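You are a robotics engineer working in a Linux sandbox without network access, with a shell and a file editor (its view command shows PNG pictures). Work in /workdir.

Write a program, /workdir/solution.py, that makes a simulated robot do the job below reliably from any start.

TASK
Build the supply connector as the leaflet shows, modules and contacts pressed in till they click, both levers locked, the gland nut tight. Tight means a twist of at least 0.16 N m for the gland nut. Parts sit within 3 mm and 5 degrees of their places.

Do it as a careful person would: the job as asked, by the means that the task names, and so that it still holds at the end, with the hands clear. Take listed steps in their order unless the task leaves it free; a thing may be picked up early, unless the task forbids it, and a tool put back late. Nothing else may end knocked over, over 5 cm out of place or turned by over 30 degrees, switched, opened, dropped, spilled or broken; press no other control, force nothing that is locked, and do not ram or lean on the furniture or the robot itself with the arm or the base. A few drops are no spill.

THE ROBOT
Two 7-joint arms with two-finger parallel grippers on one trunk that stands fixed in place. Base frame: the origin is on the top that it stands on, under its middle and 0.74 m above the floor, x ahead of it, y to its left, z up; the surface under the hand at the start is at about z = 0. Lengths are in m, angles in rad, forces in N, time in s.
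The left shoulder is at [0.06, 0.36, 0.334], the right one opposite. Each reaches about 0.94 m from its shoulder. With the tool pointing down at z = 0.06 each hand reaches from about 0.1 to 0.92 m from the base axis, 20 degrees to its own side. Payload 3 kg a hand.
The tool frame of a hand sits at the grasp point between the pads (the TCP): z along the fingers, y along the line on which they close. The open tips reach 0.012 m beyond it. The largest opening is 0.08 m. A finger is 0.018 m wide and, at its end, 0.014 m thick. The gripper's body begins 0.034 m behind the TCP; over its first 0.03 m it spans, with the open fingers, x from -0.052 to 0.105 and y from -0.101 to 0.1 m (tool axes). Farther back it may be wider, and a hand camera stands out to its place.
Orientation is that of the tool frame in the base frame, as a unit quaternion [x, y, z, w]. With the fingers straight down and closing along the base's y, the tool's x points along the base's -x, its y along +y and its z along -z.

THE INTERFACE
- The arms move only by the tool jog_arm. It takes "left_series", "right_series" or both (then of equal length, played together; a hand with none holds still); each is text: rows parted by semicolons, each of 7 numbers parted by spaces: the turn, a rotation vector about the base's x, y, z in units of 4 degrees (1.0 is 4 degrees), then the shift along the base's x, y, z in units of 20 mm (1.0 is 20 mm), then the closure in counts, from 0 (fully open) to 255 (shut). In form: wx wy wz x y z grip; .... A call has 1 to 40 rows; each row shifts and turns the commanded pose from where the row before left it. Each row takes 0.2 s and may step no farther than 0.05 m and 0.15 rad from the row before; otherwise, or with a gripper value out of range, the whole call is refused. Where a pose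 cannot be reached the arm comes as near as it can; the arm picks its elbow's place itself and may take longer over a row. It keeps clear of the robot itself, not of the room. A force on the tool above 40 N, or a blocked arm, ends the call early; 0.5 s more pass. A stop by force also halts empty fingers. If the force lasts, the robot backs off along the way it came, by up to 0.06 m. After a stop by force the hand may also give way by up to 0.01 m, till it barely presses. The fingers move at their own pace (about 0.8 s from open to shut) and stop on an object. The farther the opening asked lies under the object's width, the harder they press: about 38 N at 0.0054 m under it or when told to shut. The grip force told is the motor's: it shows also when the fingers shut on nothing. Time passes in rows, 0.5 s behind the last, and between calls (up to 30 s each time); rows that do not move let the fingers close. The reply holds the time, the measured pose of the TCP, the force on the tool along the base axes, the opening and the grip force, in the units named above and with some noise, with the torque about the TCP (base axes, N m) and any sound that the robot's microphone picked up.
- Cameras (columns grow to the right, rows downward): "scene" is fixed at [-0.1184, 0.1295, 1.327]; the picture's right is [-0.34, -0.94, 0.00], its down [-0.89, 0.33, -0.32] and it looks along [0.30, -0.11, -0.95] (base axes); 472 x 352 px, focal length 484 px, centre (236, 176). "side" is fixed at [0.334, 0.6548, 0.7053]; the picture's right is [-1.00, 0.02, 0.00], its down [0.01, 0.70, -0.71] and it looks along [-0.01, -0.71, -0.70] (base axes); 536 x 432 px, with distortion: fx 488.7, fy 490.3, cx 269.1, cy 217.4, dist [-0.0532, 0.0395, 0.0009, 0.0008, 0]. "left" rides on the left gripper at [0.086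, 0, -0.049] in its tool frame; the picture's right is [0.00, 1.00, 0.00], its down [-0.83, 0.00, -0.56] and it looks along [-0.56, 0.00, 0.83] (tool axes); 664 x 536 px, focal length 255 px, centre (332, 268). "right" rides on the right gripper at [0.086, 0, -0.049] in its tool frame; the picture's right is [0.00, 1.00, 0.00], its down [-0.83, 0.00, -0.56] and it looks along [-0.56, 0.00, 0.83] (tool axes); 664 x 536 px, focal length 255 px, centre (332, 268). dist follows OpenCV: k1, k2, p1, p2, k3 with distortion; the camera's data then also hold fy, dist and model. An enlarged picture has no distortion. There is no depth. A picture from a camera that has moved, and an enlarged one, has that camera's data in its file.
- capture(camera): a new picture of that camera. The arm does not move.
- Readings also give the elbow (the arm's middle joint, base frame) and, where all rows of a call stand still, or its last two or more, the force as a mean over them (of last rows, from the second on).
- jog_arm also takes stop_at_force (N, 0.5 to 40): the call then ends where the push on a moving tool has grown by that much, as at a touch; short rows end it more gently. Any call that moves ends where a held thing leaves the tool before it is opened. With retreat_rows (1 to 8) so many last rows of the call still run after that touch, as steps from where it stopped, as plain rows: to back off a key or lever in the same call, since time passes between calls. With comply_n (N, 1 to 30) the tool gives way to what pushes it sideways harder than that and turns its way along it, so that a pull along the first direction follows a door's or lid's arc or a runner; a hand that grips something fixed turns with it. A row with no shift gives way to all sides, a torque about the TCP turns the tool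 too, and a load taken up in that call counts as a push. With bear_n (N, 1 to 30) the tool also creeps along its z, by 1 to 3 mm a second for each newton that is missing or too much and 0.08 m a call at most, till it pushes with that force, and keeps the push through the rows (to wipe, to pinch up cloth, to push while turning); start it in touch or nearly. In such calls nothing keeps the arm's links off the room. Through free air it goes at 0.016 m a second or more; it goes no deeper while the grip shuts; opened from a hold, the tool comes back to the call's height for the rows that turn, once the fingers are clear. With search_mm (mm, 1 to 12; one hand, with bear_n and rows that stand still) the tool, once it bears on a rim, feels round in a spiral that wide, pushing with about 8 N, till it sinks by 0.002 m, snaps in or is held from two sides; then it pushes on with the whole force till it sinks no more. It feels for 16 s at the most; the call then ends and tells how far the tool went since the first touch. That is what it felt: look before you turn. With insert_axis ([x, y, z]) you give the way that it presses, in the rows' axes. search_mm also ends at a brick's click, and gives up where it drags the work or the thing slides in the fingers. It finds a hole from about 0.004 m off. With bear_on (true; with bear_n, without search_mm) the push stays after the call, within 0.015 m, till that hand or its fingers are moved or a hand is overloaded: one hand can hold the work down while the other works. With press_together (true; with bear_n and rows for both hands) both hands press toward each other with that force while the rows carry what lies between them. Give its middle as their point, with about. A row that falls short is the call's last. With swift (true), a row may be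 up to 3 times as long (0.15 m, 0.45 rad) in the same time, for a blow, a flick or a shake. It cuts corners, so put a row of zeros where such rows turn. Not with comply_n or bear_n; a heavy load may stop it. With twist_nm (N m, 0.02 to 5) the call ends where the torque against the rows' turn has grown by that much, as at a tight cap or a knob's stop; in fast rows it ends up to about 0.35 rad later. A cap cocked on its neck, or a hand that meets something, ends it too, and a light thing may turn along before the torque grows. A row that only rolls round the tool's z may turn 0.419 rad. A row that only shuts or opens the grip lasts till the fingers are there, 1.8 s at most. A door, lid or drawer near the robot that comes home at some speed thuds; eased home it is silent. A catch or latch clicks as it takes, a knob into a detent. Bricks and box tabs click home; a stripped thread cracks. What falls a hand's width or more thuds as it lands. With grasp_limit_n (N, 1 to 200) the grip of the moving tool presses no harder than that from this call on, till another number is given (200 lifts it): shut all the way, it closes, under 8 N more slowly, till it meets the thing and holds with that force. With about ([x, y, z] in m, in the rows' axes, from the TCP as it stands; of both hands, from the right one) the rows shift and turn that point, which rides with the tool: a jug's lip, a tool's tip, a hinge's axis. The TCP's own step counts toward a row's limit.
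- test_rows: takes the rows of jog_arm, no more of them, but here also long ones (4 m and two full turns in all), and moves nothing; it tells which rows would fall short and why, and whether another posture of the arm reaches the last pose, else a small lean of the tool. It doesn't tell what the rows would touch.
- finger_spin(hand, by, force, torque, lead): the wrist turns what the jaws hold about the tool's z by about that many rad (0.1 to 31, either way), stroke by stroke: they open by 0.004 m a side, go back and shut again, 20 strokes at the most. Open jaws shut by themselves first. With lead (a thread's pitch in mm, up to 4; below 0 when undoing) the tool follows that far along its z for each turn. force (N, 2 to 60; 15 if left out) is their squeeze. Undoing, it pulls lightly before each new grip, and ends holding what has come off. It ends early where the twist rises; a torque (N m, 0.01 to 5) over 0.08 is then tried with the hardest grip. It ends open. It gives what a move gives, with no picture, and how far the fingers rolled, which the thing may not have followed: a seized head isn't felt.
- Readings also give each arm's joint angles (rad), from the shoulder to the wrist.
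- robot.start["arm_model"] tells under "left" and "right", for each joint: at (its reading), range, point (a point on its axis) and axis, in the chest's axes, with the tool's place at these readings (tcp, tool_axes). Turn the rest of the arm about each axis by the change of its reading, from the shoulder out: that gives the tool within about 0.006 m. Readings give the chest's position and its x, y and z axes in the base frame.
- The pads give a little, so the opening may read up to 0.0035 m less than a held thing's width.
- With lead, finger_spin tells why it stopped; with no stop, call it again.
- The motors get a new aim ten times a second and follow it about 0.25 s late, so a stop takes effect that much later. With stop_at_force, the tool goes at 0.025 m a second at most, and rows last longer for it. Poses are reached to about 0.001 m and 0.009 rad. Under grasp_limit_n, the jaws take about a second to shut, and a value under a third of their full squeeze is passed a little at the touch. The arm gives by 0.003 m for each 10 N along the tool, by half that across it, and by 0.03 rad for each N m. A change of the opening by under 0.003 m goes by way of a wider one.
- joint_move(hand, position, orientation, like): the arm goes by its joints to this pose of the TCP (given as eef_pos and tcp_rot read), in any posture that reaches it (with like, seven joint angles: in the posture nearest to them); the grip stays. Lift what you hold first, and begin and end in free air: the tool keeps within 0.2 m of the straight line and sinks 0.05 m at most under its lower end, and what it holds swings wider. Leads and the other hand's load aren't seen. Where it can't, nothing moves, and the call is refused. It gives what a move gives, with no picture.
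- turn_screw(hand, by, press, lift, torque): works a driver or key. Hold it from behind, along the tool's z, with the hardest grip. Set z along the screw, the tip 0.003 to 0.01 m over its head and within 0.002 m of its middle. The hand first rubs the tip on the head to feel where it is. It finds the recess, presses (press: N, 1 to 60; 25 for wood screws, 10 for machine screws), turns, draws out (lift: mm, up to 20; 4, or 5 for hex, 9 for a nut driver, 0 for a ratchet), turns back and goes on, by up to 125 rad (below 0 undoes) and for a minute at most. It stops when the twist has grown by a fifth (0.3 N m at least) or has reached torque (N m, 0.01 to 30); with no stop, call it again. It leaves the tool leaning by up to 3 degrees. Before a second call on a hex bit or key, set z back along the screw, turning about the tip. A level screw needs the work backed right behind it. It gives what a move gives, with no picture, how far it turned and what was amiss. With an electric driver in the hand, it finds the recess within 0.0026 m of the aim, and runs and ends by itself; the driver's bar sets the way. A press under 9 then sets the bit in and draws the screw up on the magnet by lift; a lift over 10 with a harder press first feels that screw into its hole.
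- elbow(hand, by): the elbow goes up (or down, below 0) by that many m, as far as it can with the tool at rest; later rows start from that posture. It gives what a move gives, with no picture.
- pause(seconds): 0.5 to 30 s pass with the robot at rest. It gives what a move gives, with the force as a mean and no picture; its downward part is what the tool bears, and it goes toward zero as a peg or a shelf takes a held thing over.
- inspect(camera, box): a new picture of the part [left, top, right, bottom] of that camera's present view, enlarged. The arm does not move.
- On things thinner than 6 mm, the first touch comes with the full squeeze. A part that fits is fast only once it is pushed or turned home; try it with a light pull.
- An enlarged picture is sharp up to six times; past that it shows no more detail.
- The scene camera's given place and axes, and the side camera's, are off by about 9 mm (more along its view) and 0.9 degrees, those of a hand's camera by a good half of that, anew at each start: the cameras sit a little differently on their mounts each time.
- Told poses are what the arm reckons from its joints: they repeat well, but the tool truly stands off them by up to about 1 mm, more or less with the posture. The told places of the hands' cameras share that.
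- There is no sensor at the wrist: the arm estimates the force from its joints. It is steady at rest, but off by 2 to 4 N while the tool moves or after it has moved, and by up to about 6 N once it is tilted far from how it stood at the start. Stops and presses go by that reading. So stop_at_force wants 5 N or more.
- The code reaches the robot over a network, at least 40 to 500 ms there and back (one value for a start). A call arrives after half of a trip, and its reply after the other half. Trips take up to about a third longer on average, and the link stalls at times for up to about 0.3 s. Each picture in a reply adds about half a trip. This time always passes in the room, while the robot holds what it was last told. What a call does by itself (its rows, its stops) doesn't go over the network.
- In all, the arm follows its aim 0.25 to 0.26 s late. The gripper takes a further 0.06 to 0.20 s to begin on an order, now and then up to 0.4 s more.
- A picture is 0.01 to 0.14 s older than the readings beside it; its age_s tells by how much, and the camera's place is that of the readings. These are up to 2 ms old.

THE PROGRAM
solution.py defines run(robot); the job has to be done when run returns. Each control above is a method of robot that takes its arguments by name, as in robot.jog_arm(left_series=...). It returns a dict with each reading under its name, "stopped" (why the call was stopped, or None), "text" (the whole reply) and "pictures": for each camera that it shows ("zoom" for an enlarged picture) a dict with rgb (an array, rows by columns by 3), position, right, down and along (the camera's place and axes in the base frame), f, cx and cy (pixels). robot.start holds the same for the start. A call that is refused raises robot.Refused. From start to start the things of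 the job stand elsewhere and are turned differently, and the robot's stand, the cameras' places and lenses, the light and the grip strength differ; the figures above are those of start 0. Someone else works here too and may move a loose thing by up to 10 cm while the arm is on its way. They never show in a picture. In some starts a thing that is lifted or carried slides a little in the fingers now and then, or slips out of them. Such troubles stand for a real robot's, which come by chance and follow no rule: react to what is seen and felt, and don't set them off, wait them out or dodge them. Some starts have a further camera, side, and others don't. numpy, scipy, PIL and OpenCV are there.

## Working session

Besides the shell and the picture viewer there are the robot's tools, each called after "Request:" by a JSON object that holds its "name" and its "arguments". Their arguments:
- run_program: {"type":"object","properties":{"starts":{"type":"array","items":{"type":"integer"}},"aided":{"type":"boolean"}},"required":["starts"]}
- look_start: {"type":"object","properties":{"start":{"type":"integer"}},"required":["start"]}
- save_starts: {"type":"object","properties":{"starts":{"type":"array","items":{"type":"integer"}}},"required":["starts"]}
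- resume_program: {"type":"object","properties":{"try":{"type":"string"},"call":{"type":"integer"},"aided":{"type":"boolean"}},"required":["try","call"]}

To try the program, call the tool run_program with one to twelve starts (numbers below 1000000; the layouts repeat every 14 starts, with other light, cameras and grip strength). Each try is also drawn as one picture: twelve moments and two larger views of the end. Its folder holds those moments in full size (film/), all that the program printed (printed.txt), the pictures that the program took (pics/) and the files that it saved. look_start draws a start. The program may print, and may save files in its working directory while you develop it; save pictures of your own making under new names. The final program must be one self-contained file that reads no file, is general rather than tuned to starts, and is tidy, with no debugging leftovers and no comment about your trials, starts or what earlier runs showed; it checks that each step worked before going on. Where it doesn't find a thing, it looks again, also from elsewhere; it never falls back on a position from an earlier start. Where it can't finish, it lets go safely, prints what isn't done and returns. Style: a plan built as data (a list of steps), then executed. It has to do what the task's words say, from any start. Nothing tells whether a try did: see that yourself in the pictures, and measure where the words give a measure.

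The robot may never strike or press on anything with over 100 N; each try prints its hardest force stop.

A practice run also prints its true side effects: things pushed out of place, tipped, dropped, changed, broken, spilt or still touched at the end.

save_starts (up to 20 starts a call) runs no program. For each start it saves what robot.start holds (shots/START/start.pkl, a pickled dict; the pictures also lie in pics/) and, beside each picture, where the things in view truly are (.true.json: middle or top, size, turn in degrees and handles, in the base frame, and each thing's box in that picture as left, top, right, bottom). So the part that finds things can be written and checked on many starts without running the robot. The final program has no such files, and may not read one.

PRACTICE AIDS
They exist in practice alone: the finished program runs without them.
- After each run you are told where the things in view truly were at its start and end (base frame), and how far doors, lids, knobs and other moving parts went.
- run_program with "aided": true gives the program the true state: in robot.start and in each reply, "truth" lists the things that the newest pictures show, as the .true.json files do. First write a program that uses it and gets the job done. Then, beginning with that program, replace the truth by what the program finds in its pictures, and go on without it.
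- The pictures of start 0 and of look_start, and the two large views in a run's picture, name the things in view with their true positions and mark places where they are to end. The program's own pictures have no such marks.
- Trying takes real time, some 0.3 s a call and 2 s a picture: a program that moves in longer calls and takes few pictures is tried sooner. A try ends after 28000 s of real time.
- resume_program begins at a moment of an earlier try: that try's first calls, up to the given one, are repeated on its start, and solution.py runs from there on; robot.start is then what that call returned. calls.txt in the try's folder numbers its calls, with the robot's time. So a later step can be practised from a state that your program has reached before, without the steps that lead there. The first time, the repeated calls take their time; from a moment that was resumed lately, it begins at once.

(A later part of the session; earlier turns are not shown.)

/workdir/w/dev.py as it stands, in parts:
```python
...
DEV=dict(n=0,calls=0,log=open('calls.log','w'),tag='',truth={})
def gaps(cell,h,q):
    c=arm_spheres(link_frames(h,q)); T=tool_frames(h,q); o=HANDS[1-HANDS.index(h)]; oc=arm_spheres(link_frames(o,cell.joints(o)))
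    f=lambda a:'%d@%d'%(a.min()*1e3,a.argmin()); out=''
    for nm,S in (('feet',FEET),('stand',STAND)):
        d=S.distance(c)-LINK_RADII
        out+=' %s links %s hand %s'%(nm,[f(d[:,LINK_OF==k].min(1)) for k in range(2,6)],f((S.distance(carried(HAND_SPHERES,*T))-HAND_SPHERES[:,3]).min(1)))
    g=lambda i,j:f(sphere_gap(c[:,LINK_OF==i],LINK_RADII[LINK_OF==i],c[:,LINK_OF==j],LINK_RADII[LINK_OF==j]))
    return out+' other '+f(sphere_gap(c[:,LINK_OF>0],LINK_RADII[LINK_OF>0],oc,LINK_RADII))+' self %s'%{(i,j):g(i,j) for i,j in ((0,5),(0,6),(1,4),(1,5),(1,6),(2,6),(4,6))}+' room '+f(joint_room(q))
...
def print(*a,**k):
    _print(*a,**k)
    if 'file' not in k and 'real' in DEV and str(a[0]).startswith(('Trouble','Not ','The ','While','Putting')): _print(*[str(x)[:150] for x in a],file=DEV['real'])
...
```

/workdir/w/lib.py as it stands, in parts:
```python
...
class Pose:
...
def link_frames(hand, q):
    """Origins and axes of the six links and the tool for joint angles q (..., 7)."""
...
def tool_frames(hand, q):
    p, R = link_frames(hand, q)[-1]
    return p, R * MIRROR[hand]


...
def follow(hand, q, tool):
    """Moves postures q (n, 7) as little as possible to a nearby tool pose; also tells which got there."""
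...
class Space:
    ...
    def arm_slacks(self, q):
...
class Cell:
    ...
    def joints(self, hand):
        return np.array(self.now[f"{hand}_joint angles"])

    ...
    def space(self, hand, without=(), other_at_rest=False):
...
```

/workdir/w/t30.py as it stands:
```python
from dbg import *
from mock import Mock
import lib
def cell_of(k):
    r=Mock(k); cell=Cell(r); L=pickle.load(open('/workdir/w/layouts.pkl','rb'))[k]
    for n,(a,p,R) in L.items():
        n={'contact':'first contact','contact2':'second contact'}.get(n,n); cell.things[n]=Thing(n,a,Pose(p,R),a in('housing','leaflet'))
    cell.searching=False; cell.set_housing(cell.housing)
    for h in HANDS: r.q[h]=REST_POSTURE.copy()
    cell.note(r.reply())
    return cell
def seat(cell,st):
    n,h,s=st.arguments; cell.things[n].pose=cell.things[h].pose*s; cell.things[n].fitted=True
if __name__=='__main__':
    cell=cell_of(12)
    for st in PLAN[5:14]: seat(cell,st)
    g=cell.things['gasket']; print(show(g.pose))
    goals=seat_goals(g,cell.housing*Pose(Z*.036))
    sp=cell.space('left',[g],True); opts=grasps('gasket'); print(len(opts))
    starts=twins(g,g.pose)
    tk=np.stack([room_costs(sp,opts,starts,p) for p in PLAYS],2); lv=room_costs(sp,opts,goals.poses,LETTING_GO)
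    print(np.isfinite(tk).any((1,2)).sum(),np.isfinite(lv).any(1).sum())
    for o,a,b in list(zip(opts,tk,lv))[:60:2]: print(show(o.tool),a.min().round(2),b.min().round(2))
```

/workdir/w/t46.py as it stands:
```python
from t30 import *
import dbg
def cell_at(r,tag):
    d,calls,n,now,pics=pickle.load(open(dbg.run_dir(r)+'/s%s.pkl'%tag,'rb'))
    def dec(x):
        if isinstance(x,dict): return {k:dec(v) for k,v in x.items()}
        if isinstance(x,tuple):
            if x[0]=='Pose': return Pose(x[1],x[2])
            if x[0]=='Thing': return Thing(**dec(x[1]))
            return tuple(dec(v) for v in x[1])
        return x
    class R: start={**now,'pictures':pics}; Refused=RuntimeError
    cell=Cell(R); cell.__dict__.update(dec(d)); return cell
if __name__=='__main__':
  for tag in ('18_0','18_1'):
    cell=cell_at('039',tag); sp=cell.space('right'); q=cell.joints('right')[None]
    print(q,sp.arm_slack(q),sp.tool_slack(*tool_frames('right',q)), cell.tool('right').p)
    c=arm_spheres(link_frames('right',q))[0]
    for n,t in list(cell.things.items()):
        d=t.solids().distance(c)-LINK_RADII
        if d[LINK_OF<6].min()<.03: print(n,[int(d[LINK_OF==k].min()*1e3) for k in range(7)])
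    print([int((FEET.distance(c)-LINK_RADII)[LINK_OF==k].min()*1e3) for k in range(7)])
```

```bash
cd /workdir; cat src/g_survey.py
```

```text
# ------------------------------------------------------------------ survey

@dataclass
class Sort:
    """What there is of one kind on the bench."""
    names: tuple
    reach: float = 0.0      # how far from its middle the thing that bears it may be
    tumbles: tuple = ()     # how it may lie, if it doesn't stand
    needed: bool = True


ON_FACE, ON_SIDE, UPSIDE_DOWN = rot(X, 90 * DEG), rot(Y, 90 * DEG), rot(Y, 180 * DEG)
SORTS = {
    "tray": Sort(("tray",), needed=False),
    "hood": Sort(("hood",), 0.04, (ON_SIDE,)),
    "frame": Sort(("frame",), 0.04, (ON_SIDE, UPSIDE_DOWN)),
    "gasket": Sort(("gasket",), 0.06),
    "rest": Sort(("rest",), 0.02, needed=False),
    "rack": Sort(("rack",), needed=False),
    "module": Sort(MODULES, 0.006, (ON_FACE, ON_SIDE)),
    "nut": Sort(("nut",), 0.006, (ON_SIDE, UPSIDE_DOWN)),
    "plug": Sort(("plug",), 0.004, (ON_FACE,)),
    "contact": Sort(("first contact", "second contact"), 0.004, tuple(rot(X, np.array([90, 30, 60, 150, 180]) * DEG))),
}
SUPPORTS = ("housing", "tray", "rack", "rest")
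REST_HEIGHT = 10 * MM
# Logarithms of red over green, blue over green and brightness, each less the bench's own.
TINTS = {"beige module": (0, 0.07, 0.05), "blue module": (-0.45, 0.57, -0.35), "black module": (-0.05, 0.23, -1.23),
         "green module": (-0.61, -0.17, -0.46), "orange module": (0.43, -0.51, -0.37), "white module": (-0.03, 0.17, 0.21)}
SURE, WORTH_A_LOOK, PROVEN = 0.86, 0.58, 0.47


@dataclass
class Sighting:
    pose: Pose
    score: float
    views: list


def missing(cell):
    return [name for sort in SORTS.values() for name in sort.names if sort.needed and name not in cell.things]


def hands_for(point):
    return HANDS if point[1] > 0 else HANDS[::-1]


def take_station(cell, point, eyes):
    """Brings one of the cameras to one of some places; tells which, or None."""
    for hand in hands_for(point):
        try:
            cell.go_and_see(hand, point, eyes)
            return hand
        except Trouble:
            continue
    return None


def find_housing(cell):
    shape = SHAPES["housing"]
    for y, bearing in ((0.01, 45), (-0.1, -45), (0.15, 180), (-0.25, 180)):
        point = np.array([0.27, y, 0])
        hand = take_station(cell, point, eyes_round(point, 0.45, bearing + np.array([-45, 0, 45]), (10, 20)))
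        if hand:
            fit = spot_fixture([cell.look(hand)], shape, (0.1, -0.45), (0.45, 0.45), (-0.012, 0, 0.012), 3 * MM)
            DEBUG("housing", show(fit.pose), fit.share)
            if fit.share > 0.45:
                cell.set_housing(Pose(fit.pose.p * [1, 1, 0], fit.pose.R))
                return
    raise Trouble("the housing is not to be seen")


def housing_in(view, housing, others):
    """Where the housing seems to be in a close view from a camera that is not yet calibrated."""
    middle, ways = housing.pose.p[:2], freedom(np.eye(3) * 7 * MM, [Z * 2 * DEG])
    fits = [spot_fixture([view], housing.shape, middle - 0.04, middle + 0.04, height + np.array([-3, 0, 3]) * MM, 3 * MM)
            for height in np.array([-15, -6, 3, 12]) * MM]
    fits = [fit_shape([view], housing.shape, fit.pose, ways, others, 2 * MM, 2) for fit in fits]
    fits = [fit_shape([view], housing.shape, fit.pose, any_way(3 * MM, 1.5 * DEG), others) for fit in fits]
    return max(fits, key=lambda fit: fit.share).pose


def calibrate(cell, hand):
    """Finds how a camera sits on its hand from four looks at the housing."""
    housing, side = cell.things["housing"], 1 if hand == "right" else -1
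    others, views, poses = cell.solids([housing]), [], []
    for yaw, y in ((-60, -0.06), (-50, 0.06), (50, 0.06), (60, -0.06)):
        yaw, point = side * (yaw + 7 * cell.tries), housing.pose([0, side * y, 0.03])
        cell.go_and_see(hand, point, eyes_round(point, 0.21, 180 + yaw + np.array([-20, 0, 20]), (20, 30)),
                        (yaw + np.array([-20, 0, 20])) * DEG)
        views.append(cell.look(hand, housing.pose(cuboid(70, 145, (0, 50)))))
        poses.append(housing_in(views[-1], housing, others))
    mount, pose, error = fit_mount(views, poses, np.r_[outline(40, 100, 8)[:, 0], outline(23, 77, 48)[:, 0]])
    DEBUG("calib", hand, mount.p * 1e3, turn_of(mount.R) / DEG, show(pose), error * 1e3)
    if error > 1.2 * MM:
        raise Trouble(f"the looks of the {hand} camera at the housing do not agree")
    cell.mounts[hand] = mount
    cell.set_housing(Pose(pose.p * [1, 1, 0], pose.R))


def scan(cell, stations, distance, slants, low, high, tile):
    """Enlarged pictures of the tiles of a patch, from stations that are each a point and a bearing from it."""
    counts = np.ceil(np.subtract(high, low) / tile - 0.1).astype(int)
    size = np.subtract(high, low) / counts
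    grid = np.array(list(product(np.linspace(-0.02, 1.02, 7), repeat=2)))
    tiles = [np.concatenate([np.c_[low + (grid + index) * size, np.full(len(grid), z)] for z in (0, 0.04)])
             for index in np.ndindex(*counts)]
    views = []
    for point, bearing in stations:
        hand = take_station(cell, point, eyes_round(point, distance, bearing + np.array([-20, 0, 20]), slants))
        if hand:
            lens = cell.lens(hand)
            for points in tiles:
                seen = in_sight(lens, points, Solids()) & (unit(lens.pose.p - points)[:, 2] > 0.6)
                if seen.mean() > 0.5:
                    views.append(cell.look(hand, points[seen]))
            if "leaflet" not in cell.things and np.cos(bearing * DEG) < 0:
                views.append(cell.look(hand))
    return views


def search_bench(cell, _, bearings):
    middle = cell.housing.p
    low, high = np.array([-0.035, middle[1] - 0.58]), np.array([middle[0] + 0.29, middle[1] + 0.58])
    stations = [(middle + Y * y, bearings[k]) for side in (-1, 1)
                for y, k in ((0.14 * side, 0), (0.14 * side, 1), (0.42 * side, 1), (0.42 * side, 0))]
    views = scan(cell, stations, 0.42, (15, 23), low, high, 0.29)
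    if "leaflet" not in cell.things:
        fit = spot_fixture(views, SHAPES["leaflet"], (0.48, middle[1] - 0.4), (0.75, middle[1] + 0.4), (0,), 4 * MM)
        DEBUG("leaflet", show(fit.pose), fit.share)
        if fit.share > 0.3:
            cell.things["leaflet"] = Thing("leaflet", "leaflet", Pose(fit.pose.p * [1, 1, 0], fit.pose.R), True)
    take_stock(cell, views, low, high)


def search_round(cell, point, bearings, tile=0.3):
    column = np.linspace(point * [1, 1, 0], point * [1, 1, 0] + Z * 0.14, 15)
    top = max([column[0], *column[cell.solids().distance(column) < 5 * MM]], key=lambda place: place[2])
    low, high = point[:2] - 0.15, point[:2] + 0.15
    views = scan(cell, [(top, bearing) for bearing in bearings], 0.3 - top[2] / 2, (18, 28), low, high, tile)
    take_stock(cell, views, low, high)


def search(cell, near=None):
    """Looks for the parts whose places aren't known, first round a point if there is one, and ever more widely."""
    rounds = [(search_round, (180, 90, 0, -90))] * (near is not None) + [
        (search_bench, (180, 0)), (search_round, (135, 45, -45, -135), 0.15), (search_bench, (120, -60))]
    cell.searching = True
    for look, *manner in rounds:
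        if missing(cell):
            look(cell, cell.housing.p if near is None else near, *manner)
    cell.searching = False


def take_stock(cell, views, low, high):
    """Finds the missing things in some views of a patch: first on open ground, then among the other things."""
    if not views:
        return
    for thing in list(cell.things.values()):
        if not thing.fitted and has_gone(cell, thing, views):
            del cell.things[thing.name]
    close_ups = []
    for anywhere in (False, True):
        edge_map, forgotten = EdgeMap(views, low, high), []
        for kind, sort in SORTS.items():
            lacking = sum(name not in cell.things for name in sort.names)
            if not lacking or not missing(cell) or (anywhere and not sort.needed):
                continue
            if not anywhere and sort.reach < 0.01:
                edge_map.forget(clutter(cell, forgotten))
            found = detect(cell, edge_map, views, kind, lacking, anywhere, close_ups)
            for name, sighting in christened(cell, kind, found):
                cell.things[name] = Thing(name, kind, right_way_round(cell, name, kind, sighting))
                DEBUG("FOUND", name, show(cell.things[name].pose), "%.2f" % sighting.score, anywhere)
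        if not missing(cell):
            return


def has_gone(cell, thing, views):
    others = cell.solids([thing])
    views = views_of(views, thing.shape, thing.pose, others)
    return len(views) > 2 and weigh(views, thing.shape, thing.pose, on_the_level(2 * MM, 2 * DEG), others).share < 0.3


def clutter(cell, done):
    """Solids round the things whose edges could be taken for a small part's, but for those already done."""
    solids = Solids()
    for thing in cell.things.values():
        if thing.name == "housing" and thing.name not in done:
            solids += (block(29, 82.6, (0, 47)) + block((-54, -33), 66, (0, 10))).placed(thing.pose)
        elif thing.name not in (*done, "tray", "rack"):
            solids += thing.solids()
    done[:] = cell.things
    return solids


def detect(cell, edge_map, views, kind, count, anywhere, close_ups):
    """Up to so many sightings of a kind. Those that are doubtful or don't stand upright get a closer look."""
    sort, shape, solids = SORTS[kind], SHAPES[kind], cell.solids()
    loose = [thing for thing in cell.things.values() if thing.kind not in SUPPORTS and not thing.fitted]
    floors = edge_map.floors(cell.solids(loose), sum((thing.solids() for thing in loose), FEET + STAND), sort.reach,
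                             0.125 if anywhere else 0.013 * sort.needed)
    if kind == "gasket" and 0 in floors:
        floors[REST_HEIGHT] = floors[0]
    ways = on_the_level(3 * MM, min(10 * DEG, 4 * MM / shape.radius))

    def sightings(attitude, number, handicap):
        for score, pose in edge_map.candidates(shape, attitude, floors, number):
            best = views_of(views, shape, pose, solids)
            fit = weigh(best, shape, pose, ways, solids)
            if solids.distance(fit.pose(shape.skin), 0.01).min() > -4 * MM:
                yield Sighting(fit.pose, score + fit.share - handicap, best)

    def apart(sighting, others):
        return all(shape.solids.placed(other.pose).distance(sighting.pose(shape.skin)).min() > MM for other in others)

    ranking = list(sightings(np.eye(3), count + 2, 0))
    if sum(sighting.score > SURE for sighting in ranking) < count:
        ranking += [sighting for attitude in sort.tumbles for sighting in sightings(attitude, 4, 0.08)]
    found, most = [], len(close_ups) + count + 3
    for sighting in sorted(ranking, key=lambda sighting: -sighting.score):
        if len(found) == count or sighting.score < WORTH_A_LOOK or not apart(sighting, found):
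            continue
        DEBUG("  cand", kind, show(sighting.pose), "%.2f" % sighting.score)
        if sighting.score > (SURE if sort.needed else 0.75) and sighting.pose.R[2, 2] > 0.99 and not anywhere:
            found.append(sighting)
        elif sort.needed:
            middle = sighting.pose(shape.middle)
            closer = [views for point, size, views in close_ups if np.linalg.norm(point - middle) + shape.radius < size]
            if not closer and len(close_ups) < most:
                closer = [close_views(cell, shape, sighting.pose)]
                close_ups.append((middle, shape.radius + 0.012, closer[0]))
            found += [better for better in (examine(views, shape, sighting.pose, solids) for views in closer[:1])
                      if better.score > PROVEN and apart(better, found)]
    return found


def look_alikes(shape, pose):
    """A pose and those in which the same box holds the shape another way round."""
    centre = Pose(shape.middle * Z)
    axes = [X] if shape.symmetry != 1 else [X, Y, Z]
    return [pose] + [pose * centre * Pose(R=rot(axis, np.pi)) * centre.inv() for axis in axes]


def close_views(cell, shape, pose):
    """Close pictures of a thing from three sides; if it lies, two of them show its ends."""
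    point, views = pose(shape.middle), []
    lying = abs(pose.R[2, 2]) < 0.9
    bearings = np.arctan2(pose.R[1, 2], pose.R[0, 2]) / DEG + np.array([0, 90, 180]) if lying else (180, 60, -60)
    for bearing in bearings:
        for spread, slants in (((-15, 0, 15), (46,)), ((-40, -20, 0, 20, 40), (25, 36)))[not lying:]:
            hand = take_station(cell, point, eyes_round(point, 0.23 + shape.radius, np.add(bearing, spread), slants))
            if hand:
                views.append(cell.look(hand, point + CORNERS * (shape.radius + 0.012) * [1, 1, 0.5]))
                break
    return views


def examine(views, shape, pose, solids):
    """Fits a thing, which may also lie askew, to some close pictures."""
    point = pose(shape.middle)
    starts = look_alikes(shape, pose) if shape is not SHAPES["module"] else [pose]
    spin = min(15 * DEG, 6 * MM / shape.radius)
    level = [weigh(views, shape, start, freedom(np.diag([4, 4, 2]) * MM, [Z * spin]), solids) for start in starts]
    starts = [fit.pose.turned(tip * spin, point) for fit in level for tip in (0 * X, X, -X, Y, -Y)]
    askew = [weigh(views, shape, start, any_way(4 * MM, spin), solids) for start in starts]
    level, askew = (max(fits, key=Fit.evidence) for fits in (level, askew))
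    fit = askew if askew.share > level.share + 0.05 else level
    DEBUG("    examined", len(views), "level", show(level.pose), "%.2f" % level.share, "askew", show(askew.pose), "%.2f" % askew.share, int(fit.amount))
    return Sighting(fit.pose, fit.share, views)


def look_closely(cell, thing):
    """Finds from three sides how a part lies that may have moved a little."""
    views = close_views(cell, thing.shape, thing.pose)
    sighting = examine(views, thing.shape, thing.pose, cell.solids([thing]))
    if sighting.score < 0.35:
        cell.lose(thing, "is not where it was")
    thing.pose = sighting.pose


def christened(cell, kind, sightings):
    """Pairs of a name and a sighting; modules are told apart by colour and by their holes."""
    if kind != "module" or not sightings:
        return zip((name for name in SORTS[kind].names if name not in cell.things), sightings)
    names = [name for name in MODULES if name not in cell.things or not cell.things[name].fitted]
    solids, costs = cell.solids(), []
    for sighting in sightings:
        points = sighting.pose(np.array(list(product(np.linspace(-15, 15, 9), (-9, -5, 0, 5, 9), np.arange(0, 37, 4)))) * MM)
        ring = polygon(70, 0, 60, sighting.pose.p[:2] / MM)[:, 0]
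        ring = ring[(solids + FEET + STAND).distance(ring) > 6 * MM]
        top = points[points[:, 2] > points[:, 2].max() - 1.5 * MM]
        red, green, blue = colour_at(sighting.views, top, solids) - colour_at(sighting.views, ring, solids)
        tint = np.array([red - green, blue - green, (red + green + blue) / 3])
        holes = [hole_likeness(sighting.views, pose, solids) for pose in look_alikes(SHAPES[kind], sighting.pose)]
        costs.append([np.linalg.norm((tint - TINTS[name]) * [1, 1, 0.4]) + 0.1 * (name in cell.things)
                      - 0.4 * max(likeness[name] for likeness in holes) for name in names])
        DEBUG("  tint", tint.round(2), np.round(costs[-1], 2))
    return [(names[column], sightings[row]) for row, column in zip(*linear_sum_assignment(costs))]


def right_way_round(cell, name, kind, sighting):
    """The pose of a sighted thing once a module's holes and the frame's red key have been heeded."""
    if kind not in ("module", "frame"):
        return sighting.pose
    shape, solids = SHAPES[name], cell.solids()
    ways = on_the_level(9 * MM, 2 * DEG) if kind == "frame" else on_the_level(2 * MM, 3 * DEG)
    fits = [weigh(sighting.views, shape, pose, ways, solids) for pose in look_alikes(shape, sighting.pose)]
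    if kind == "frame":
        key = np.array(list(product((-15, -10, -5), (67.5, 70), (0, 9, 18)))) * MM
        colours = [colour_at(sighting.views, fit.pose(key), shape.solids.placed(fit.pose)) for fit in fits]
        bonuses = [min(red - green, 0.5) for red, green, _ in colours]
    else:
        bonuses = [0.5 * hole_likeness(sighting.views, fit.pose, solids)[name] for fit in fits]
    merits = [fit.evidence() / max(fits[0].amount, 1) + bonus + 0.12 * (fit.pose.R[2, 2] > 0.9) for fit, bonus in zip(fits, bonuses)]
    DEBUG("  round", name, np.round(merits, 2), np.round(bonuses, 2))
    return fits[int(np.argmax(merits))].pose
```

```bash
cd /workdir/w; sed -n '/STATE 14_1/,/STATE 14_3/p' ../runs/041_start76/calls.log | grep -v "  view" | sed 's/head pan, tilt: \[[^]]*\]//' | sed -n '/^396 /,$p' | grep -v "joint_move\|inspect" | cut -c1-420 | head -40
```

```text
396 t=704.4 jog_arm right {'right_series': 6} p [ 255.5 -191.7  103.7] F [-0.3, -0.9, -0.5] open 55.4 g 10.5  
held gasket moved [ 0.6 -0.  -0.9] [0.  0.3 0. ] 0.59 205
host housing [ 255.89 -179.4     0.24] yaw 0.06 tilt 0.00 moved [ 0.5 -0.1  0.2] 0.57 238
399 t=707.0 jog_arm right {'right_series': 4} p [ 255.9 -191.4   95.9] F [0.2, -1.0, 1.2] open 56.9 g 3.3  
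400 t=708.5 jog_arm right {'right_series': 4} p [ 255.9 -191.4   95.9] F [0.1, -1.1, 1.3] open 56.9 g 3.0  
401 t=710.1 jog_arm right {'right_series': 4} p [ 255.7 -190.6   95.8] F [0.4, -0.9, 1.1] open 56.9 g 3.1  
held gasket moved [-0.1 -0.   0.1] [-0.1 -0.1  0. ] 0.70 194
host housing [ 255.9  -179.52    0.15] yaw 0.06 tilt 0.00 moved [ 0.5 -0.2  0.1] 0.54 203
404 t=712.9 jog_arm right {'right_series': 5} p [ 256.2 -190.8   75.9] F [0.4, 0.1, 0.7] open 56.9 g 2.7  
held gasket moved [-0.  -0.   0.1] [0.2 0.  0. ] 0.68 157
host housing [ 256.08 -179.68    0.09] yaw 0.05 tilt 0.00 moved [ 0.7 -0.4  0.1] 0.59 119
407 t=714.9 jog_arm right {'right_series': 4} p [ 256.3 -191.    74.8] F [0.3, -0.5, 0.6] open 56.9 g 2.7  right hand out of reach, approached as far as the arm can: row 1 (row 1: the arm would meet the robot's body; short by 0.007 m and 0.0 rad)
408 t=716.5 pause right {'seconds': 0.8} p [ 256.3 -191.    74.8] F [0.1, -0.5, 0.3] open 56.9 g 2.8  

Trouble with the gasket on the housing: the right hand was stopped: out of reach
409 t=718.5 jog_arm right {'right_series': 5} p [ 256.5 -192.   126. ] F [0.7, -0.7, -1.2] open 43.6 g 0.1  stopped in row 5 (right hand): the held thing left the tool; the commanded pose is now the measured one
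410 t=720.1 pause right {'seconds': 0.8} p [ 256.6 -192.   125.8] F [0.3, -1.3, -1.1] open 19.8 g 0.1  
While clearing the right hand: the gasket slipped out of the fingers
STATE 14_2 call 411
===== the gasket on the housing 2 step 14 cpu 121
  cand gasket [ 532.96 -116.94   10.  ] yaw -2.95 tilt 0.00 0.65
    examined 3 level [ 535.69 -114.19    7.86] yaw -3.67 tilt 180.00 0.55 askew [ 536.12 -115.1     4.25] yaw -3.26 tilt 178.26 0.75 154
FOUND gasket [ 536.12 -115.1     4.25] yaw -3.26 tilt 178.26 0.75 False
pick gasket None
pick gasket None
pick gasket None
pick gasket None
pick gasket None
pick gasket None
pick gasket None
pick gasket None
pick gasket None
pick gasket None
pick gasket None
pick gasket None
pick gasket None
pick gasket None
pick gasket None
pick gasket None
pick gasket None
```

```bash
cd /workdir; cat src/g_find.py
```

```text
# ---------------------------------------------------------- finding things

CORNERS = np.array(list(product((-1, 1), repeat=3)))


def edge_points(view):
    """Rays through the edges of a picture, each with a second ray one pixel along the edge, and their strengths."""
    image = cv2.GaussianBlur(np.log(view.rgb.astype(np.float32) + 40), (0, 0), 1.1)
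    dx, dy = (cv2.Sobel(image, cv2.CV_32F, *order) / 8 for order in ((1, 0), (0, 1)))
    channel = np.hypot(dx, dy).argmax(2)[..., None]
    dx, dy = (np.take_along_axis(change, channel, 2)[..., 0] for change in (dx, dy))
    faint = max(3 * np.median(np.hypot(dx, dy)), 0.008)
    rows, columns = np.nonzero(cv2.Canny(*((change * 20 / faint).astype(np.int16) for change in (dx, dy)), 16, 30,
                                         L2gradient=True))
    pixels, along = np.c_[columns, rows], np.c_[-dy[rows, columns], dx[rows, columns]]
    contrast = (along ** 2).sum(1)
    rays = view.rays(pixels)
    keep = rays[:, 2] < -0.3 * np.linalg.norm(rays, axis=1)
    tiles, tile_of = np.unique(pixels[keep] // 6, axis=0, return_inverse=True)
    through = view.rays(tiles * 6 + 2.5)
    ends = view.pose.p + through * (0.02 - view.pose.p[2]) / through[:, 2:]
    keep[keep] = ~view.blinds.hide(ends, view.pose.p)[tile_of.ravel()]
    step = along / np.abs(along).max(1, keepdims=True)
    return rays[keep], view.rays(pixels + step)[keep], (contrast / (contrast + (1.5 * faint) ** 2))[keep]


class EdgeMap:
    """For a patch of the bench: how many of some views see a level edge, by height, direction and place."""
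    DIRECTIONS = 12
    BORDER = 120    # cells round the patch
    RIM = 18        # cells by which a shape is tried beside a place

    def __init__(self, views, low, high, grain=1.5 * MM):
        self.grain, self.rise = grain, grain * 4 / 3
        self.low = np.array(low) - self.BORDER * grain
        self.size = np.ceil(np.subtract(high, low) / grain).astype(int) + 2 * self.BORDER
        coarse = np.mgrid[:self.size[0]:6, :self.size[1]:6].transpose(1, 2, 0) + 2.5
        places = np.dstack([self.low + coarse * grain, np.full(coarse.shape[:2], 0.02)]).reshape(-1, 3)
        cover, edges = np.zeros(len(places)), [np.zeros((0, 8))]
        for view in views:
            seen = view.holds(places) & (unit(view.pose.p - places)[:, 2] > 0.3)
            seen[seen] = ~view.blinds.hide(places[seen], view.pose.p)
            cover += seen
            rays, next_rays, strength = edge_points(view)
            slope = rays[:, :2] / rays[:, 2:]
            step = next_rays[:, :2] / next_rays[:, 2:] - slope
            edges.append(np.c_[np.tile(view.pose.p, (len(rays), 1)), slope, step, strength])
        self.edges = np.concatenate(edges)
        cover = cv2.resize(cover.reshape(coarse.shape[:2]), None, fx=6, fy=6)[:self.size[0], :self.size[1]]
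        self.cover = cover.astype(np.float32) + 0.1 * min(len(views), 5)
        self.layers = {}

    def forget(self, solids):
        """Drops the edges that are seen on some solids."""
        for eye in np.unique(self.edges[:, :3], axis=0):
            rows = np.flatnonzero((self.edges[:, :3] == eye).all(1))
            ends = np.c_[eye[:2] - self.edges[rows, 3:5] * eye[2], np.zeros(len(rows))]
            ends, end_of = np.unique(np.round(ends / MM) @ [1, 1j, 0], return_inverse=True)
            covered = solids.hide(np.c_[ends.real, ends.imag, 0 * ends.real] * MM, eye, -1.5 * MM)
            self.edges[rows[covered[end_of]], 7] = 0
        self.edges, self.layers = self.edges[self.edges[:, 7] > 0], {}

    def layer(self, number):
        if number not in self.layers:
            eye, slope, step, strength = np.split(self.edges, (3, 5, 7), axis=1)
            drop = number * self.rise - eye[:, 2:]
            cells = np.round((eye[:, :2] + slope * drop - self.low) / self.grain).astype(int)
            inside = ((cells >= 0) & (cells < self.size)).all(1)
            weight = (strength[:, 0] * np.linalg.norm(step * drop, axis=1) / self.grain)[inside]
            direction = np.arctan2(step[inside, 1], step[inside, 0]) / np.pi * self.DIRECTIONS
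            votes = np.zeros((self.DIRECTIONS, *self.size), np.float32)
            for offset in (-1, 0, 1):
                nearest = np.round(direction).astype(int) + offset
                share = np.minimum(weight, 1) * np.clip(1.5 - np.abs(direction - nearest), 0, 1)
                places = np.ravel_multi_index((nearest % self.DIRECTIONS, *cells[inside].T), votes.shape)
                np.add.at(votes.ravel(), places, share.astype(np.float32))
            blurred = np.array([cv2.GaussianBlur(plane, (0, 0), 0.7) for plane in votes]) / self.cover
            self.layers[number] = (np.sqrt(np.minimum(1.75 * blurred, 1)) * 255).astype(np.uint8)
        return self.layers[number]

    def scores(self, points, directions, window):
        """How well some pieces of edge, given as from the bench's origin, suit each place in a window of cells."""
        total = np.zeros([side.stop - side.start for side in window], np.uint16)
        corners = np.round(points[:, :2] / self.grain).astype(int) + [side.start for side in window]
        planes = np.round(directions / np.pi * self.DIRECTIONS).astype(int) % self.DIRECTIONS
        for (i, j), layer, plane in zip(corners.tolist(), np.round(points[:, 2] / self.rise).tolist(), planes):
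            total += self.layer(layer)[plane, i:i + total.shape[0], j:j + total.shape[1]]
        return total * np.float32(1 / 255 / len(points))

    def relief(self, solids):
        """The height of some solids at each place of the patch, in layers; -1 outside it."""
        relief = np.zeros(self.size, np.int32)
        hulls = [pose((polygon(1 / MM, 0, 12)[:, :1] + [Z, -Z] if is_round else CORNERS).reshape(-1, 3) * half)
                 for pose, half, is_round in solids.items]
        for hull in sorted(hulls, key=lambda hull: hull[:, 2].max()):
            cells = np.round((hull[:, :2] - self.low) / self.grain).astype(np.int32)[:, ::-1]
            if hull[:, 2].min() < 0.08:
                cv2.fillConvexPoly(relief, cv2.convexHull(cells.copy()), round(hull[:, 2].max() / self.rise))
        return np.pad(relief[self.BORDER:-self.BORDER, self.BORDER:-self.BORDER], self.BORDER, constant_values=-1)

    def floors(self, supports=Solids(), others=Solids(), reach=0.0, highest=0.0):
        """For each height that a thing may rest at, the cells that are within reach of such a floor."""
        relief, floors = self.relief(supports), {}
        free = self.relief(others) == 0
        for level in np.unique(relief[(relief >= 0) & (relief * self.rise <= highest)]):
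            allowed = free & (ndimage.maximum_filter(relief == level, 2 * round(reach / self.grain) + 1))
            if allowed.sum() > 30:
                floors[level * self.rise] = allowed
        return floors

    def candidates(self, shape, attitude, floors, count, sweep=np.pi):
        """The best places for a shape in an attitude, turned about the vertical by up to a sweep, with their scores.

        A place counts less if the shape fits beside it too, as it does along some longer edge.
        """
        best, which, poses = np.zeros(self.size, np.float32), np.zeros(self.size, int), []
        points, directions = seen_from_above(shape, resting(shape, attitude))
        if abs(attitude[2, 2]) > 0.99:
            sweep = min(sweep, np.pi / (shape.symmetry or 1000))
        yaws = np.linspace(-sweep, sweep, int(np.ceil(sweep * shape.radius / (1.2 * self.grain))), endpoint=False)
        aside = np.minimum(0.7 * np.ptp(points, axis=0) / self.grain, self.RIM - 1)[:2, None] * [X, Y]
        for height, allowed in floors.items():
            window = ndimage.find_objects(allowed.astype(np.uint8))[0]
            wider = tuple(slice(side.start - self.RIM, side.stop + self.RIM) for side in window)
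            start = resting(shape, attitude, height)
            for yaw in yaws:
                scores = self.scores(points @ rot(Z, yaw).T + height * Z, directions + yaw, wider)
                shifts = np.round(np.r_[[0 * X], aside, -aside] @ rot(Z, yaw).T).astype(int) + self.RIM
                own, *beside = (scores[i:i + len(scores) - 2 * self.RIM, j:j + scores.shape[1] - 2 * self.RIM]
                                for i, j, _ in shifts)
                scores = (own - 0.6 * np.maximum.reduce(beside)) * allowed[window]
                np.copyto(which[window], len(poses), where=scores > best[window])
                np.maximum(best[window], scores, out=best[window])
                poses.append(Pose(R=rot(Z, yaw)) * start)
        peaks = np.argwhere((best == ndimage.maximum_filter(best, 9)) & (best > 0))
        peaks = peaks[np.argsort(-best[tuple(peaks.T)])[:count]]
        return [(best[i, j], poses[which[i, j]].shifted([*self.low + np.array([i, j]) * self.grain, 0]))
                for i, j in peaks]


def seen_from_above(shape, pose, count=70):
    """Evenly spread points on those edges of a shape that show from above, and the directions of the edges there."""
    lines = pose(shape.lines(pose.inv()(10 * Z)))
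    span = lines[:, 1] - lines[:, 0]
    reach = np.cumsum(np.hypot(span[:, 0], span[:, 1]))
    marks = (np.arange(8 * count) + 0.5) * reach[-1] / (8 * count)
    line = np.searchsorted(reach, marks)
    points = lines[line, 1] - span[line] * ((reach[line] - marks) / np.hypot(*span[line, :2].T))[:, None]
    solids = shape.solids.placed(pose)
    hidden = sum(solids.hide(points + unit(eye) * 1.5 * MM, eye) for eye in CORNERS[1::2] * [3, 3, 10])
    shown = np.flatnonzero(hidden < 3)
    shown = shown[np.linspace(0, len(shown) - 1, min(count, int(reach[-1] / (2 * MM)))).astype(int)]
    return points[shown], np.arctan2(span[line[shown], 1], span[line[shown], 0])


def resting(shape, R, height=0.0):
    """The pose of a shape that is turned so, with its middle over the origin and its lowest point at a height."""
    middle = R @ shape.middle
    return Pose([-middle[0], -middle[1], height - shape.solids.placed(Pose(R=R)).lowest()], R)


def in_sight(view, points, solids):
    """Which of some points, close together, a view shows."""
    seen, middle = view.holds(points, 6), points.mean(0)
    if seen.any():
        screens = (solids + view.blinds).near_line(view.pose.p, middle, np.linalg.norm(points - middle, axis=1).max())
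        seen &= ~screens.hide(points + unit(view.pose.p - points) * 2 * MM, view.pose.p)
    return seen


def views_of(views, shape, pose, solids, count=6):
    """The views that show most of a shape, one from each place."""
    points, ranking = pose(shape.skin[::len(shape.skin) // 20 + 1]), {}
    for view in views:
        share = in_sight(view, points, solids).mean()
        worth, place = share ** 2 / view.pixel_size(points.mean(0)), tuple(np.round(view.pose.p / 0.02))
        if share > 0.3 and worth > ranking.get(place, (0,))[0]:
            ranking[place] = worth, view
    return [view for _, view in sorted(ranking.values(), key=lambda entry: -entry[0])[:count]]


def colour_at(views, points, solids):
    """The middling colour of some points, as logarithms of red, green and blue."""
    colours = [view.sample(view.project(points[in_sight(view, points, solids)])) for view in views]
    return np.log(np.median(np.concatenate(colours + [np.full((1, 3), 128)]), axis=0) + 5)


def hole_likeness(views, pose, solids):
    """For each module, how like its holes the top of one at a pose looks (-1 to 1)."""
    grid = np.mgrid[-13:13.1:0.5, -7:7.1:0.5].reshape(2, -1).T
    shifts = np.mgrid[-1.5:1.6:0.5, -1.5:1.6:0.5].reshape(2, -1).T
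    patterns = np.array([np.clip(np.linalg.norm(grid[:, None] - hole_centres(*counts), axis=2).min(1) - bore + 0.5, 0, 1)
                         for *counts, bore in HOLES.values()])
    patterns = unit(patterns - patterns.mean(1, keepdims=True))
    top, scores = pose(np.dstack([grid + shifts[:, None], np.full((len(shifts), len(grid)), 36)]) * MM), []
    for view in views:
        if unit(view.pose.p - pose.p) @ pose.R[:, 2] > 0.4 and in_sight(view, top[len(top) // 2, ::17], solids).mean() > 0.9:
            shade = view.sample(view.project(top)).mean(2)
            scores.append((unit(shade - shade.mean(1, keepdims=True)) @ patterns.T).max(0))
    return dict(zip(HOLES, np.mean(scores or [np.zeros(len(HOLES))], axis=0)))


def weigh(views, shape, pose, ways, others):
    """Fits a shape to some views at once, then judges it in each by itself, as every camera is a little off."""
    pose = fit_shape(views, shape, pose, ways, others, 3 * MM, 2).pose
    fits = [fit_shape([view], shape, pose, freedom(view.pose.R.T[:2] * MM), others) for view in views]
    amount = sum(fit.amount for fit in fits)
    return Fit(pose, sum(fit.share * fit.amount for fit in fits) / (amount + 10), amount)


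def spot_fixture(views, shape, low, high, heights, grain):
    """The best fit of a large thing that faces the robot somewhere in a patch."""
    edge_map = EdgeMap(views, low, high, grain)
    floors = dict.fromkeys(heights, edge_map.floors()[0])
    ways = freedom([X * 3 * grain, Y * 3 * grain, Z * grain * (len(heights) > 1)], [Z * 3 * DEG])
    fits = [(score, fit_shape(views_of(views, shape, pose, Solids()), shape, pose, ways, finest=grain, guesses=2))
            for score, pose in edge_map.candidates(shape, np.eye(3), floors, 3, 35 * DEG)]
    return max(fits, key=lambda entry: entry[0] + entry[1].share, default=(0, Fit(Pose(), 0, 0)))[1]
```

```bash
cd /workdir/w; grep -h "robot's body\|would meet" ../runs/0[34]*/calls.log | sed 's/head pan, tilt: \[[^]]*\]//' | cut -c1-330; cat > t63.py <<'E'
from t46 import *
import re
src=open('dev.py').read(); exec(src[src.index('def gaps'):src.index('_ask=')])
cell=cell_at('041_start76','14_2')
q=np.array([[0.166, -0.031, 0.141, 2.793, -2.443, -0.386, 1.222]])
T=Pose(*tool_frames('right',q[0]))
for z in (.12,.1,.09,.08,.075,.068,.06,.052):
    q,ok=follow('right',q,Pose([.256,-.191,z],T.R))
    print(z,q.round(2),gaps(cell,'right',q), (np.array(cell.space('right').arm_slacks(q)).ravel()*1e3).round())
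print(cell.joints('right'))
print([ (p*1e3).round() for p,R in link_frames('right',q)])
E
python t63.py
```

```text
== right 0 180 -40 [ 0.8 -0.  -0.6] [-0.6  0.  -0.8] right hand would fall short: row 31, 32, 33, 34, 35, 36, 37 (row 31: the arm would meet the robot's body; short by 0.003 m and 0.0 rad; no clear posture reaches the last pose from here)
== right 50 180 -40 [ 0.5  0.6 -0.6] [-0.4 -0.5 -0.8] right hand would fall short: row 31, 32, 33, 34, 35, 36, 37 (row 31: the arm would meet the robot's body; short by 0.005 m and 0.0 rad; no clear posture reaches the last pose from here)
== left 50 90 0 [ 0.8 -0.6 -0. ] [-0.  0. -1.] left hand would fall short: row 13, 14, 15, 16, 17, 18, 19, 20, 21, 22, 23, 24, 25, 26, 27, 28, 29, 30, 31, 32, 33, 34, 35, 36, 37 (row 13: the arm would meet the robot's body; short by 0.004 m and 0.0 rad; no clear posture reaches the last pose from here)
== left 50 180 0 [ 0.6  0.8 -0. ] [-0. -0. -1.] left hand would fall short: row 23, 24, 25, 26, 27, 28, 29, 30, 31, 32, 33, 34, 35, 36, 37 (row 23: the arm would meet the robot's body; short by 0.006 m and 0.0 rad; no clear posture reaches the last pose from here)
== left 50 180 -40 [ 0.5  0.6 -0.6] [-0.4 -0.5 -0.8] left hand would fall short: row 31, 32, 33, 34, 35, 36, 37 (row 31: the arm would meet the robot's body; short by 0.005 m and 0.0 rad; no clear posture reaches the last pose from here)
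407 t=714.9 jog_arm right {'right_series': 4} p [ 256.3 -191.    74.8] F [0.3, -0.5, 0.6] open 56.9 g 2.7  right hand out of reach, approached as far as the arm can: row 1 (row 1: the arm would meet the robot's body; short by 0.007 m and 0.0 rad)
22 right hand would fall short: row 4 (row 4: the arm would meet the robot's body; short by 0.008 m and 0.0 rad; no clear posture reaches the last pose from here; it does with the tool turned by [0.0, 0.209, 0.157] rad about the base axes)
22 right hand would fall short: row 4, 5, 6, 7, 8, 9, 10 (row 4: the arm would meet the robot's body; short by 0.008 m and 0.0 rad; no clear posture reaches the last pose from here; it does with the tool turned by [-0.262, 0.0, 0.0] rad about the base axes)
22 right hand would fall short: row 4, 5, 6, 7, 8, 9, 10, 11, 12, 13, 14, 15, 16, 17, 18, 22 (row 4: the arm would meet the robot's body; short by 0.007 m and 0.0 rad; no clear posture reaches the last pose from here; it does with the tool turned by [0.0, 0.192, 0.192] rad about the base axes)
0.12 [[ 0.16  0.01  0.12  2.81 -2.36 -0.34  1.1 ]]  feet links ['337@0', '382@0', '175@0', '180@0'] hand 111@0 stand links ['295@0', '384@0', '377@0', '290@0'] hand 190@0 other 438@0 self {(0, 5): '133@0', (0, 6): '108@0', (1, 4): '96@0', (1, 5): '104@0', (1, 6): '90@0', (2, 6): '261@0', (4, 6): '19@0'} room 229@0 [ 30.  30.  30. 399.  64.  38.]
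0.1 [[ 0.1   0.07  0.12  2.86 -2.14 -0.28  0.82]]  feet links ['337@0', '368@0', '134@0', '168@0'] hand 107@0 stand links ['307@0', '398@0', '362@0', '279@0'] hand 185@0 other 444@0 self {(0, 5): '133@0', (0, 6): '105@0', (1, 4): '84@0', (1, 5): '98@0', (1, 6): '99@0', (2, 6): '270@0', (4, 6): '19@0'} room 181@0 [ 30.  30.  30. 405.  57.  28.]
0.09 [[ 0.01  0.1   0.17  2.9  -1.95 -0.25  0.58]]  feet links ['336@0', '359@0', '105@0', '162@0'] hand 105@0 stand links ['314@0', '405@0', '349@0', '274@0'] hand 183@0 other 447@0 self {(0, 5): '136@0', (0, 6): '104@0', (1, 4): '66@0', (1, 5): '92@0', (1, 6): '102@0', (2, 6): '276@0', (4, 6): '19@0'} room 134@0 [ 30.  30.  30. 408.  40.  19.]
0.08 [[-0.14  0.11  0.29  3.   -1.55 -0.22  0.12]]  feet links ['336@0', '345@0', '74@0', '138@0'] hand 104@0 stand links ['321@0', '405@0', '312@0', '270@0'] hand 182@0 other 451@0 self {(0, 5): '115@0', (0, 6): '102@0', (1, 4): '16@0', (1, 5): '82@0', (1, 6): '103@0', (2, 6): '284@0', (4, 6): '19@0'} room 32@0 [ 30.  30.  30. 411. -11.  -2.]
0.075 [[-0.1   0.11  0.26  3.07 -1.27 -0.23 -0.15]]  feet links ['336@0', '338@0', '68@0', '116@0'] hand 103@0 stand links ['319@0', '397@0', '285@0', '267@0'] hand 182@0 other 452@0 self {(0, 5): '91@0', (0, 6): '101@0', (1, 4): '-3@0', (1, 5): '85@0', (1, 6): '108@0', (2, 6): '288@0', (4, 6): '19@0'} room -28@0 [ 30.  30.  28. 412. -31. -14.]
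0.068 [[ 0.    0.13  0.21  3.11 -1.01 -0.26 -0.37]]  feet links ['336@0', '331@0', '68@0', '99@0'] hand 103@0 stand links ['317@0', '388@0', '260@0', '264@0'] hand 181@0 other 454@0 self {(0, 5): '72@0', (0, 6): '100@0', (1, 4): '-9@0', (1, 5): '76@0', (1, 6): '117@0', (2, 6): '291@0', (4, 6): '19@0'} room -69@0 [ 30.  30.  29. 414. -37. -22.]
0.06 [[ 0.09  0.16  0.17  3.12 -0.82 -0.3  -0.51]]  feet links ['335@0', '325@0', '67@0', '88@0'] hand 102@0 stand links ['317@0', '381@0', '242@0', '261@0'] hand 181@0 other 456@0 self {(0, 5): '60@0', (0, 6): '99@0', (1, 4): '-3@0', (1, 5): '72@0', (1, 6): '127@0', (2, 6): '293@0', (4, 6): '19@0'} room -86@0 [ 30.  30.  28. 417. -31. -25.]
0.052 [[ 0.16  0.21  0.13  3.13 -0.7  -0.34 -0.6 ]]  feet links ['333@0', '319@0', '65@0', '79@0'] hand 100@0 stand links ['317@0', '377@0', '230@0', '258@0'] hand 181@0 other 452@0 self {(0, 5): '53@0', (0, 6): '98@0', (1, 4): '5@0', (1, 5): '72@0', (1, 6): '136@0', (2, 6): '294@0', (4, 6): '18@0'} room -89@0 [ 30.  30.  26. 413. -21. -26.]
[ 0.473 -0.026 -0.539  2.716 -1.22  -0.415  0.801]
[array([[  60., -360.,  334.]]), array([[  60., -360.,  334.]]), array([[ 124., -349.,  643.]]), array([[ 201., -326.,  627.]]), array([[ 206., -313.,  234.]]), array([[ 206., -313.,  234.]]), array([[ 256., -191.,   52.]])]
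```

```bash
cd /workdir/w; cat ed.py; sed -n 125,139p ../src/c_parts.py; cat t31.py; cat t30.py; tail -5 ../runs/041_start79/calls.log | cut -c1-200
```

```text
def sub(p,a,b,n=1):
    p='/workdir/src/'+p; s=open(p).read(); assert s.count(a)>=1,(p,a); open(p,'w').write(s.replace(a,b) if n==0 else s.replace(a,b,n))
def cut(p,a,b,new):
    p='/workdir/src/'+p; s=open(p).read(); i=s.index(a); j=s.index(b,i+1) if b else len(s); open(p,'w').write(s[:i]+new+s[j:])
def rack_shape():
    solids, edges = block(20, 45, (0, 5)), [cuboid(20, 45, (0, 4.5))]
    for y in (-22, 22):
        solids += (walls((9, 9), (5.4, 5.4), (0, 17)) + block(9, 9, (0, 6))).placed(Pose(Y * y * MM))
        edges += [outline(9, (y - 9, y + 9), 17), outline(5.4, (y - 5.4, y + 5.4), 17)]
    return Shape(solids, np.concatenate(edges))


def leaflet_shape():
    sheet = Pose(R=rot(Y, 26.8 * DEG))
    lines = [[[0, -210, z], [0, 210, z]] for z in (0, 99, 188, 297)]
    lines += [[[0, y, 0], [0, y, 275]] for y in (-210, -100, 0, 100, 210)]
    solids = block((0, 6), 210, (0, 297)).placed(sheet) + block((125, 195), 210, (0, 250))
    return Shape(solids, sheet(np.array(lines) * MM), symmetry=1)

from t30 import *
import time,sys
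lib.DEBUG=lambda *a:None
for k in map(int,sys.argv[1:]):
    cell=cell_of(k); out=[]
    for st in PLAN[5:]:
        if st.action is not fit_part: continue
        n,h,s=st.arguments; th=cell.things[n]; t=time.time(); txt=''
        for _ in range(3):
            goals=seat_goals(th,cell.things[h].pose*s); pk=plan_pick(cell,th,goals)
            if pk: 
                g=pk.grasp; cell.loads[pk.hand]=th,g.tool.inv(); th.width=g.width; cell.now[pk.hand+'_opening']=g.width
                cell.robot.q[pk.hand]=pk.postures[0]; cell.now[pk.hand+'_joint angles']=pk.postures[0]
                num,q=plan_delivery(cell,pk.hand,goals); cell.loads[pk.hand]=None; cell.robot.q[pk.hand]=REST_POSTURE; cell.note(cell.robot.reply())
                lean=np.arccos(-g.tool.R[2,2])/DEG
                txt+='%s%d/w%d+%d/l%s'%(pk.hand[0],round(lean),g.width*1e3,round((pk.opening-g.width)*1e3),'X' if num is None else '%.0f'%((goals.poses[num].p[2]-(cell.things[h].pose*s).p[2])*1e3)); break
            goals=free_spots(cell,th)
            for nd in NUDGES:
                pk=plan_pick(cell,th,goals,nd)
                if pk: break
            if not pk: txt+='IMPOSSIBLE'; break
            g=pk.grasp; cell.loads[pk.hand]=th,g.tool.inv(); th.width=g.width; cell.now[pk.hand+'_opening']=g.width
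            num,q=plan_delivery(cell,pk.hand,goals); cell.loads[pk.hand]=None; cell.note(cell.robot.reply())
            txt+='s%d,%d'%(round(nd.skew/DEG),nd.offset*1e3)+'RE[%s%d/w%d+%d]'%(pk.hand[0],round(np.arccos(-g.tool.R[2,2])/DEG),g.width*1e3,round((pk.opening-g.width)*1e3)); th.pose=goals.poses[num]
        out.append('%s:%s%s'%(n[:4],txt,'(%ds)'%(time.time()-t) if time.time()-t>3 else '')); seat(cell,st)
    print(k,' '.join(out),flush=True)
from dbg import *
from mock import Mock
import lib
def cell_of(k):
    r=Mock(k); cell=Cell(r); L=pickle.load(open('/workdir/w/layouts.pkl','rb'))[k]
    for n,(a,p,R) in L.items():
        n={'contact':'first contact','contact2':'second contact'}.get(n,n); cell.things[n]=Thing(n,a,Pose(p,R),a in('housing','leaflet'))
    cell.searching=False; cell.set_housing(cell.housing)
    for h in HANDS: r.q[h]=REST_POSTURE.copy()
    cell.note(r.reply())
    return cell
def seat(cell,st):
    n,h,s=st.arguments; cell.things[n].pose=cell.things[h].pose*s; cell.things[n].fitted=True
if __name__=='__main__':
    cell=cell_of(12)
    for st in PLAN[5:14]: seat(cell,st)
    g=cell.things['gasket']; print(show(g.pose))
    goals=seat_goals(g,cell.housing*Pose(Z*.036))
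    sp=cell.space('left',[g],True); opts=grasps('gasket'); print(len(opts))
    starts=twins(g,g.pose)
    tk=np.stack([room_costs(sp,opts,starts,p) for p in PLAYS],2); lv=room_costs(sp,opts,goals.poses,LETTING_GO)
    print(np.isfinite(tk).any((1,2)).sum(),np.isfinite(lv).any(1).sum())
    for o,a,b in list(zip(opts,tk,lv))[:60:2]: print(show(o.tool),a.min().round(2),b.min().round(2))
     view 44
74 t=77.1 inspect left {'box': [148, 115, 447, 356]} p [222.3 465.7 345.7] F [1.2, -0.1, 0.3] open 80.0 g 0.0  
     view 45
75 t=77.1 capture left {} p [222.4 465.6 345.7] F [1.2, -0.1, 0.3] open 80.0 g 0.0  
     view 46
```

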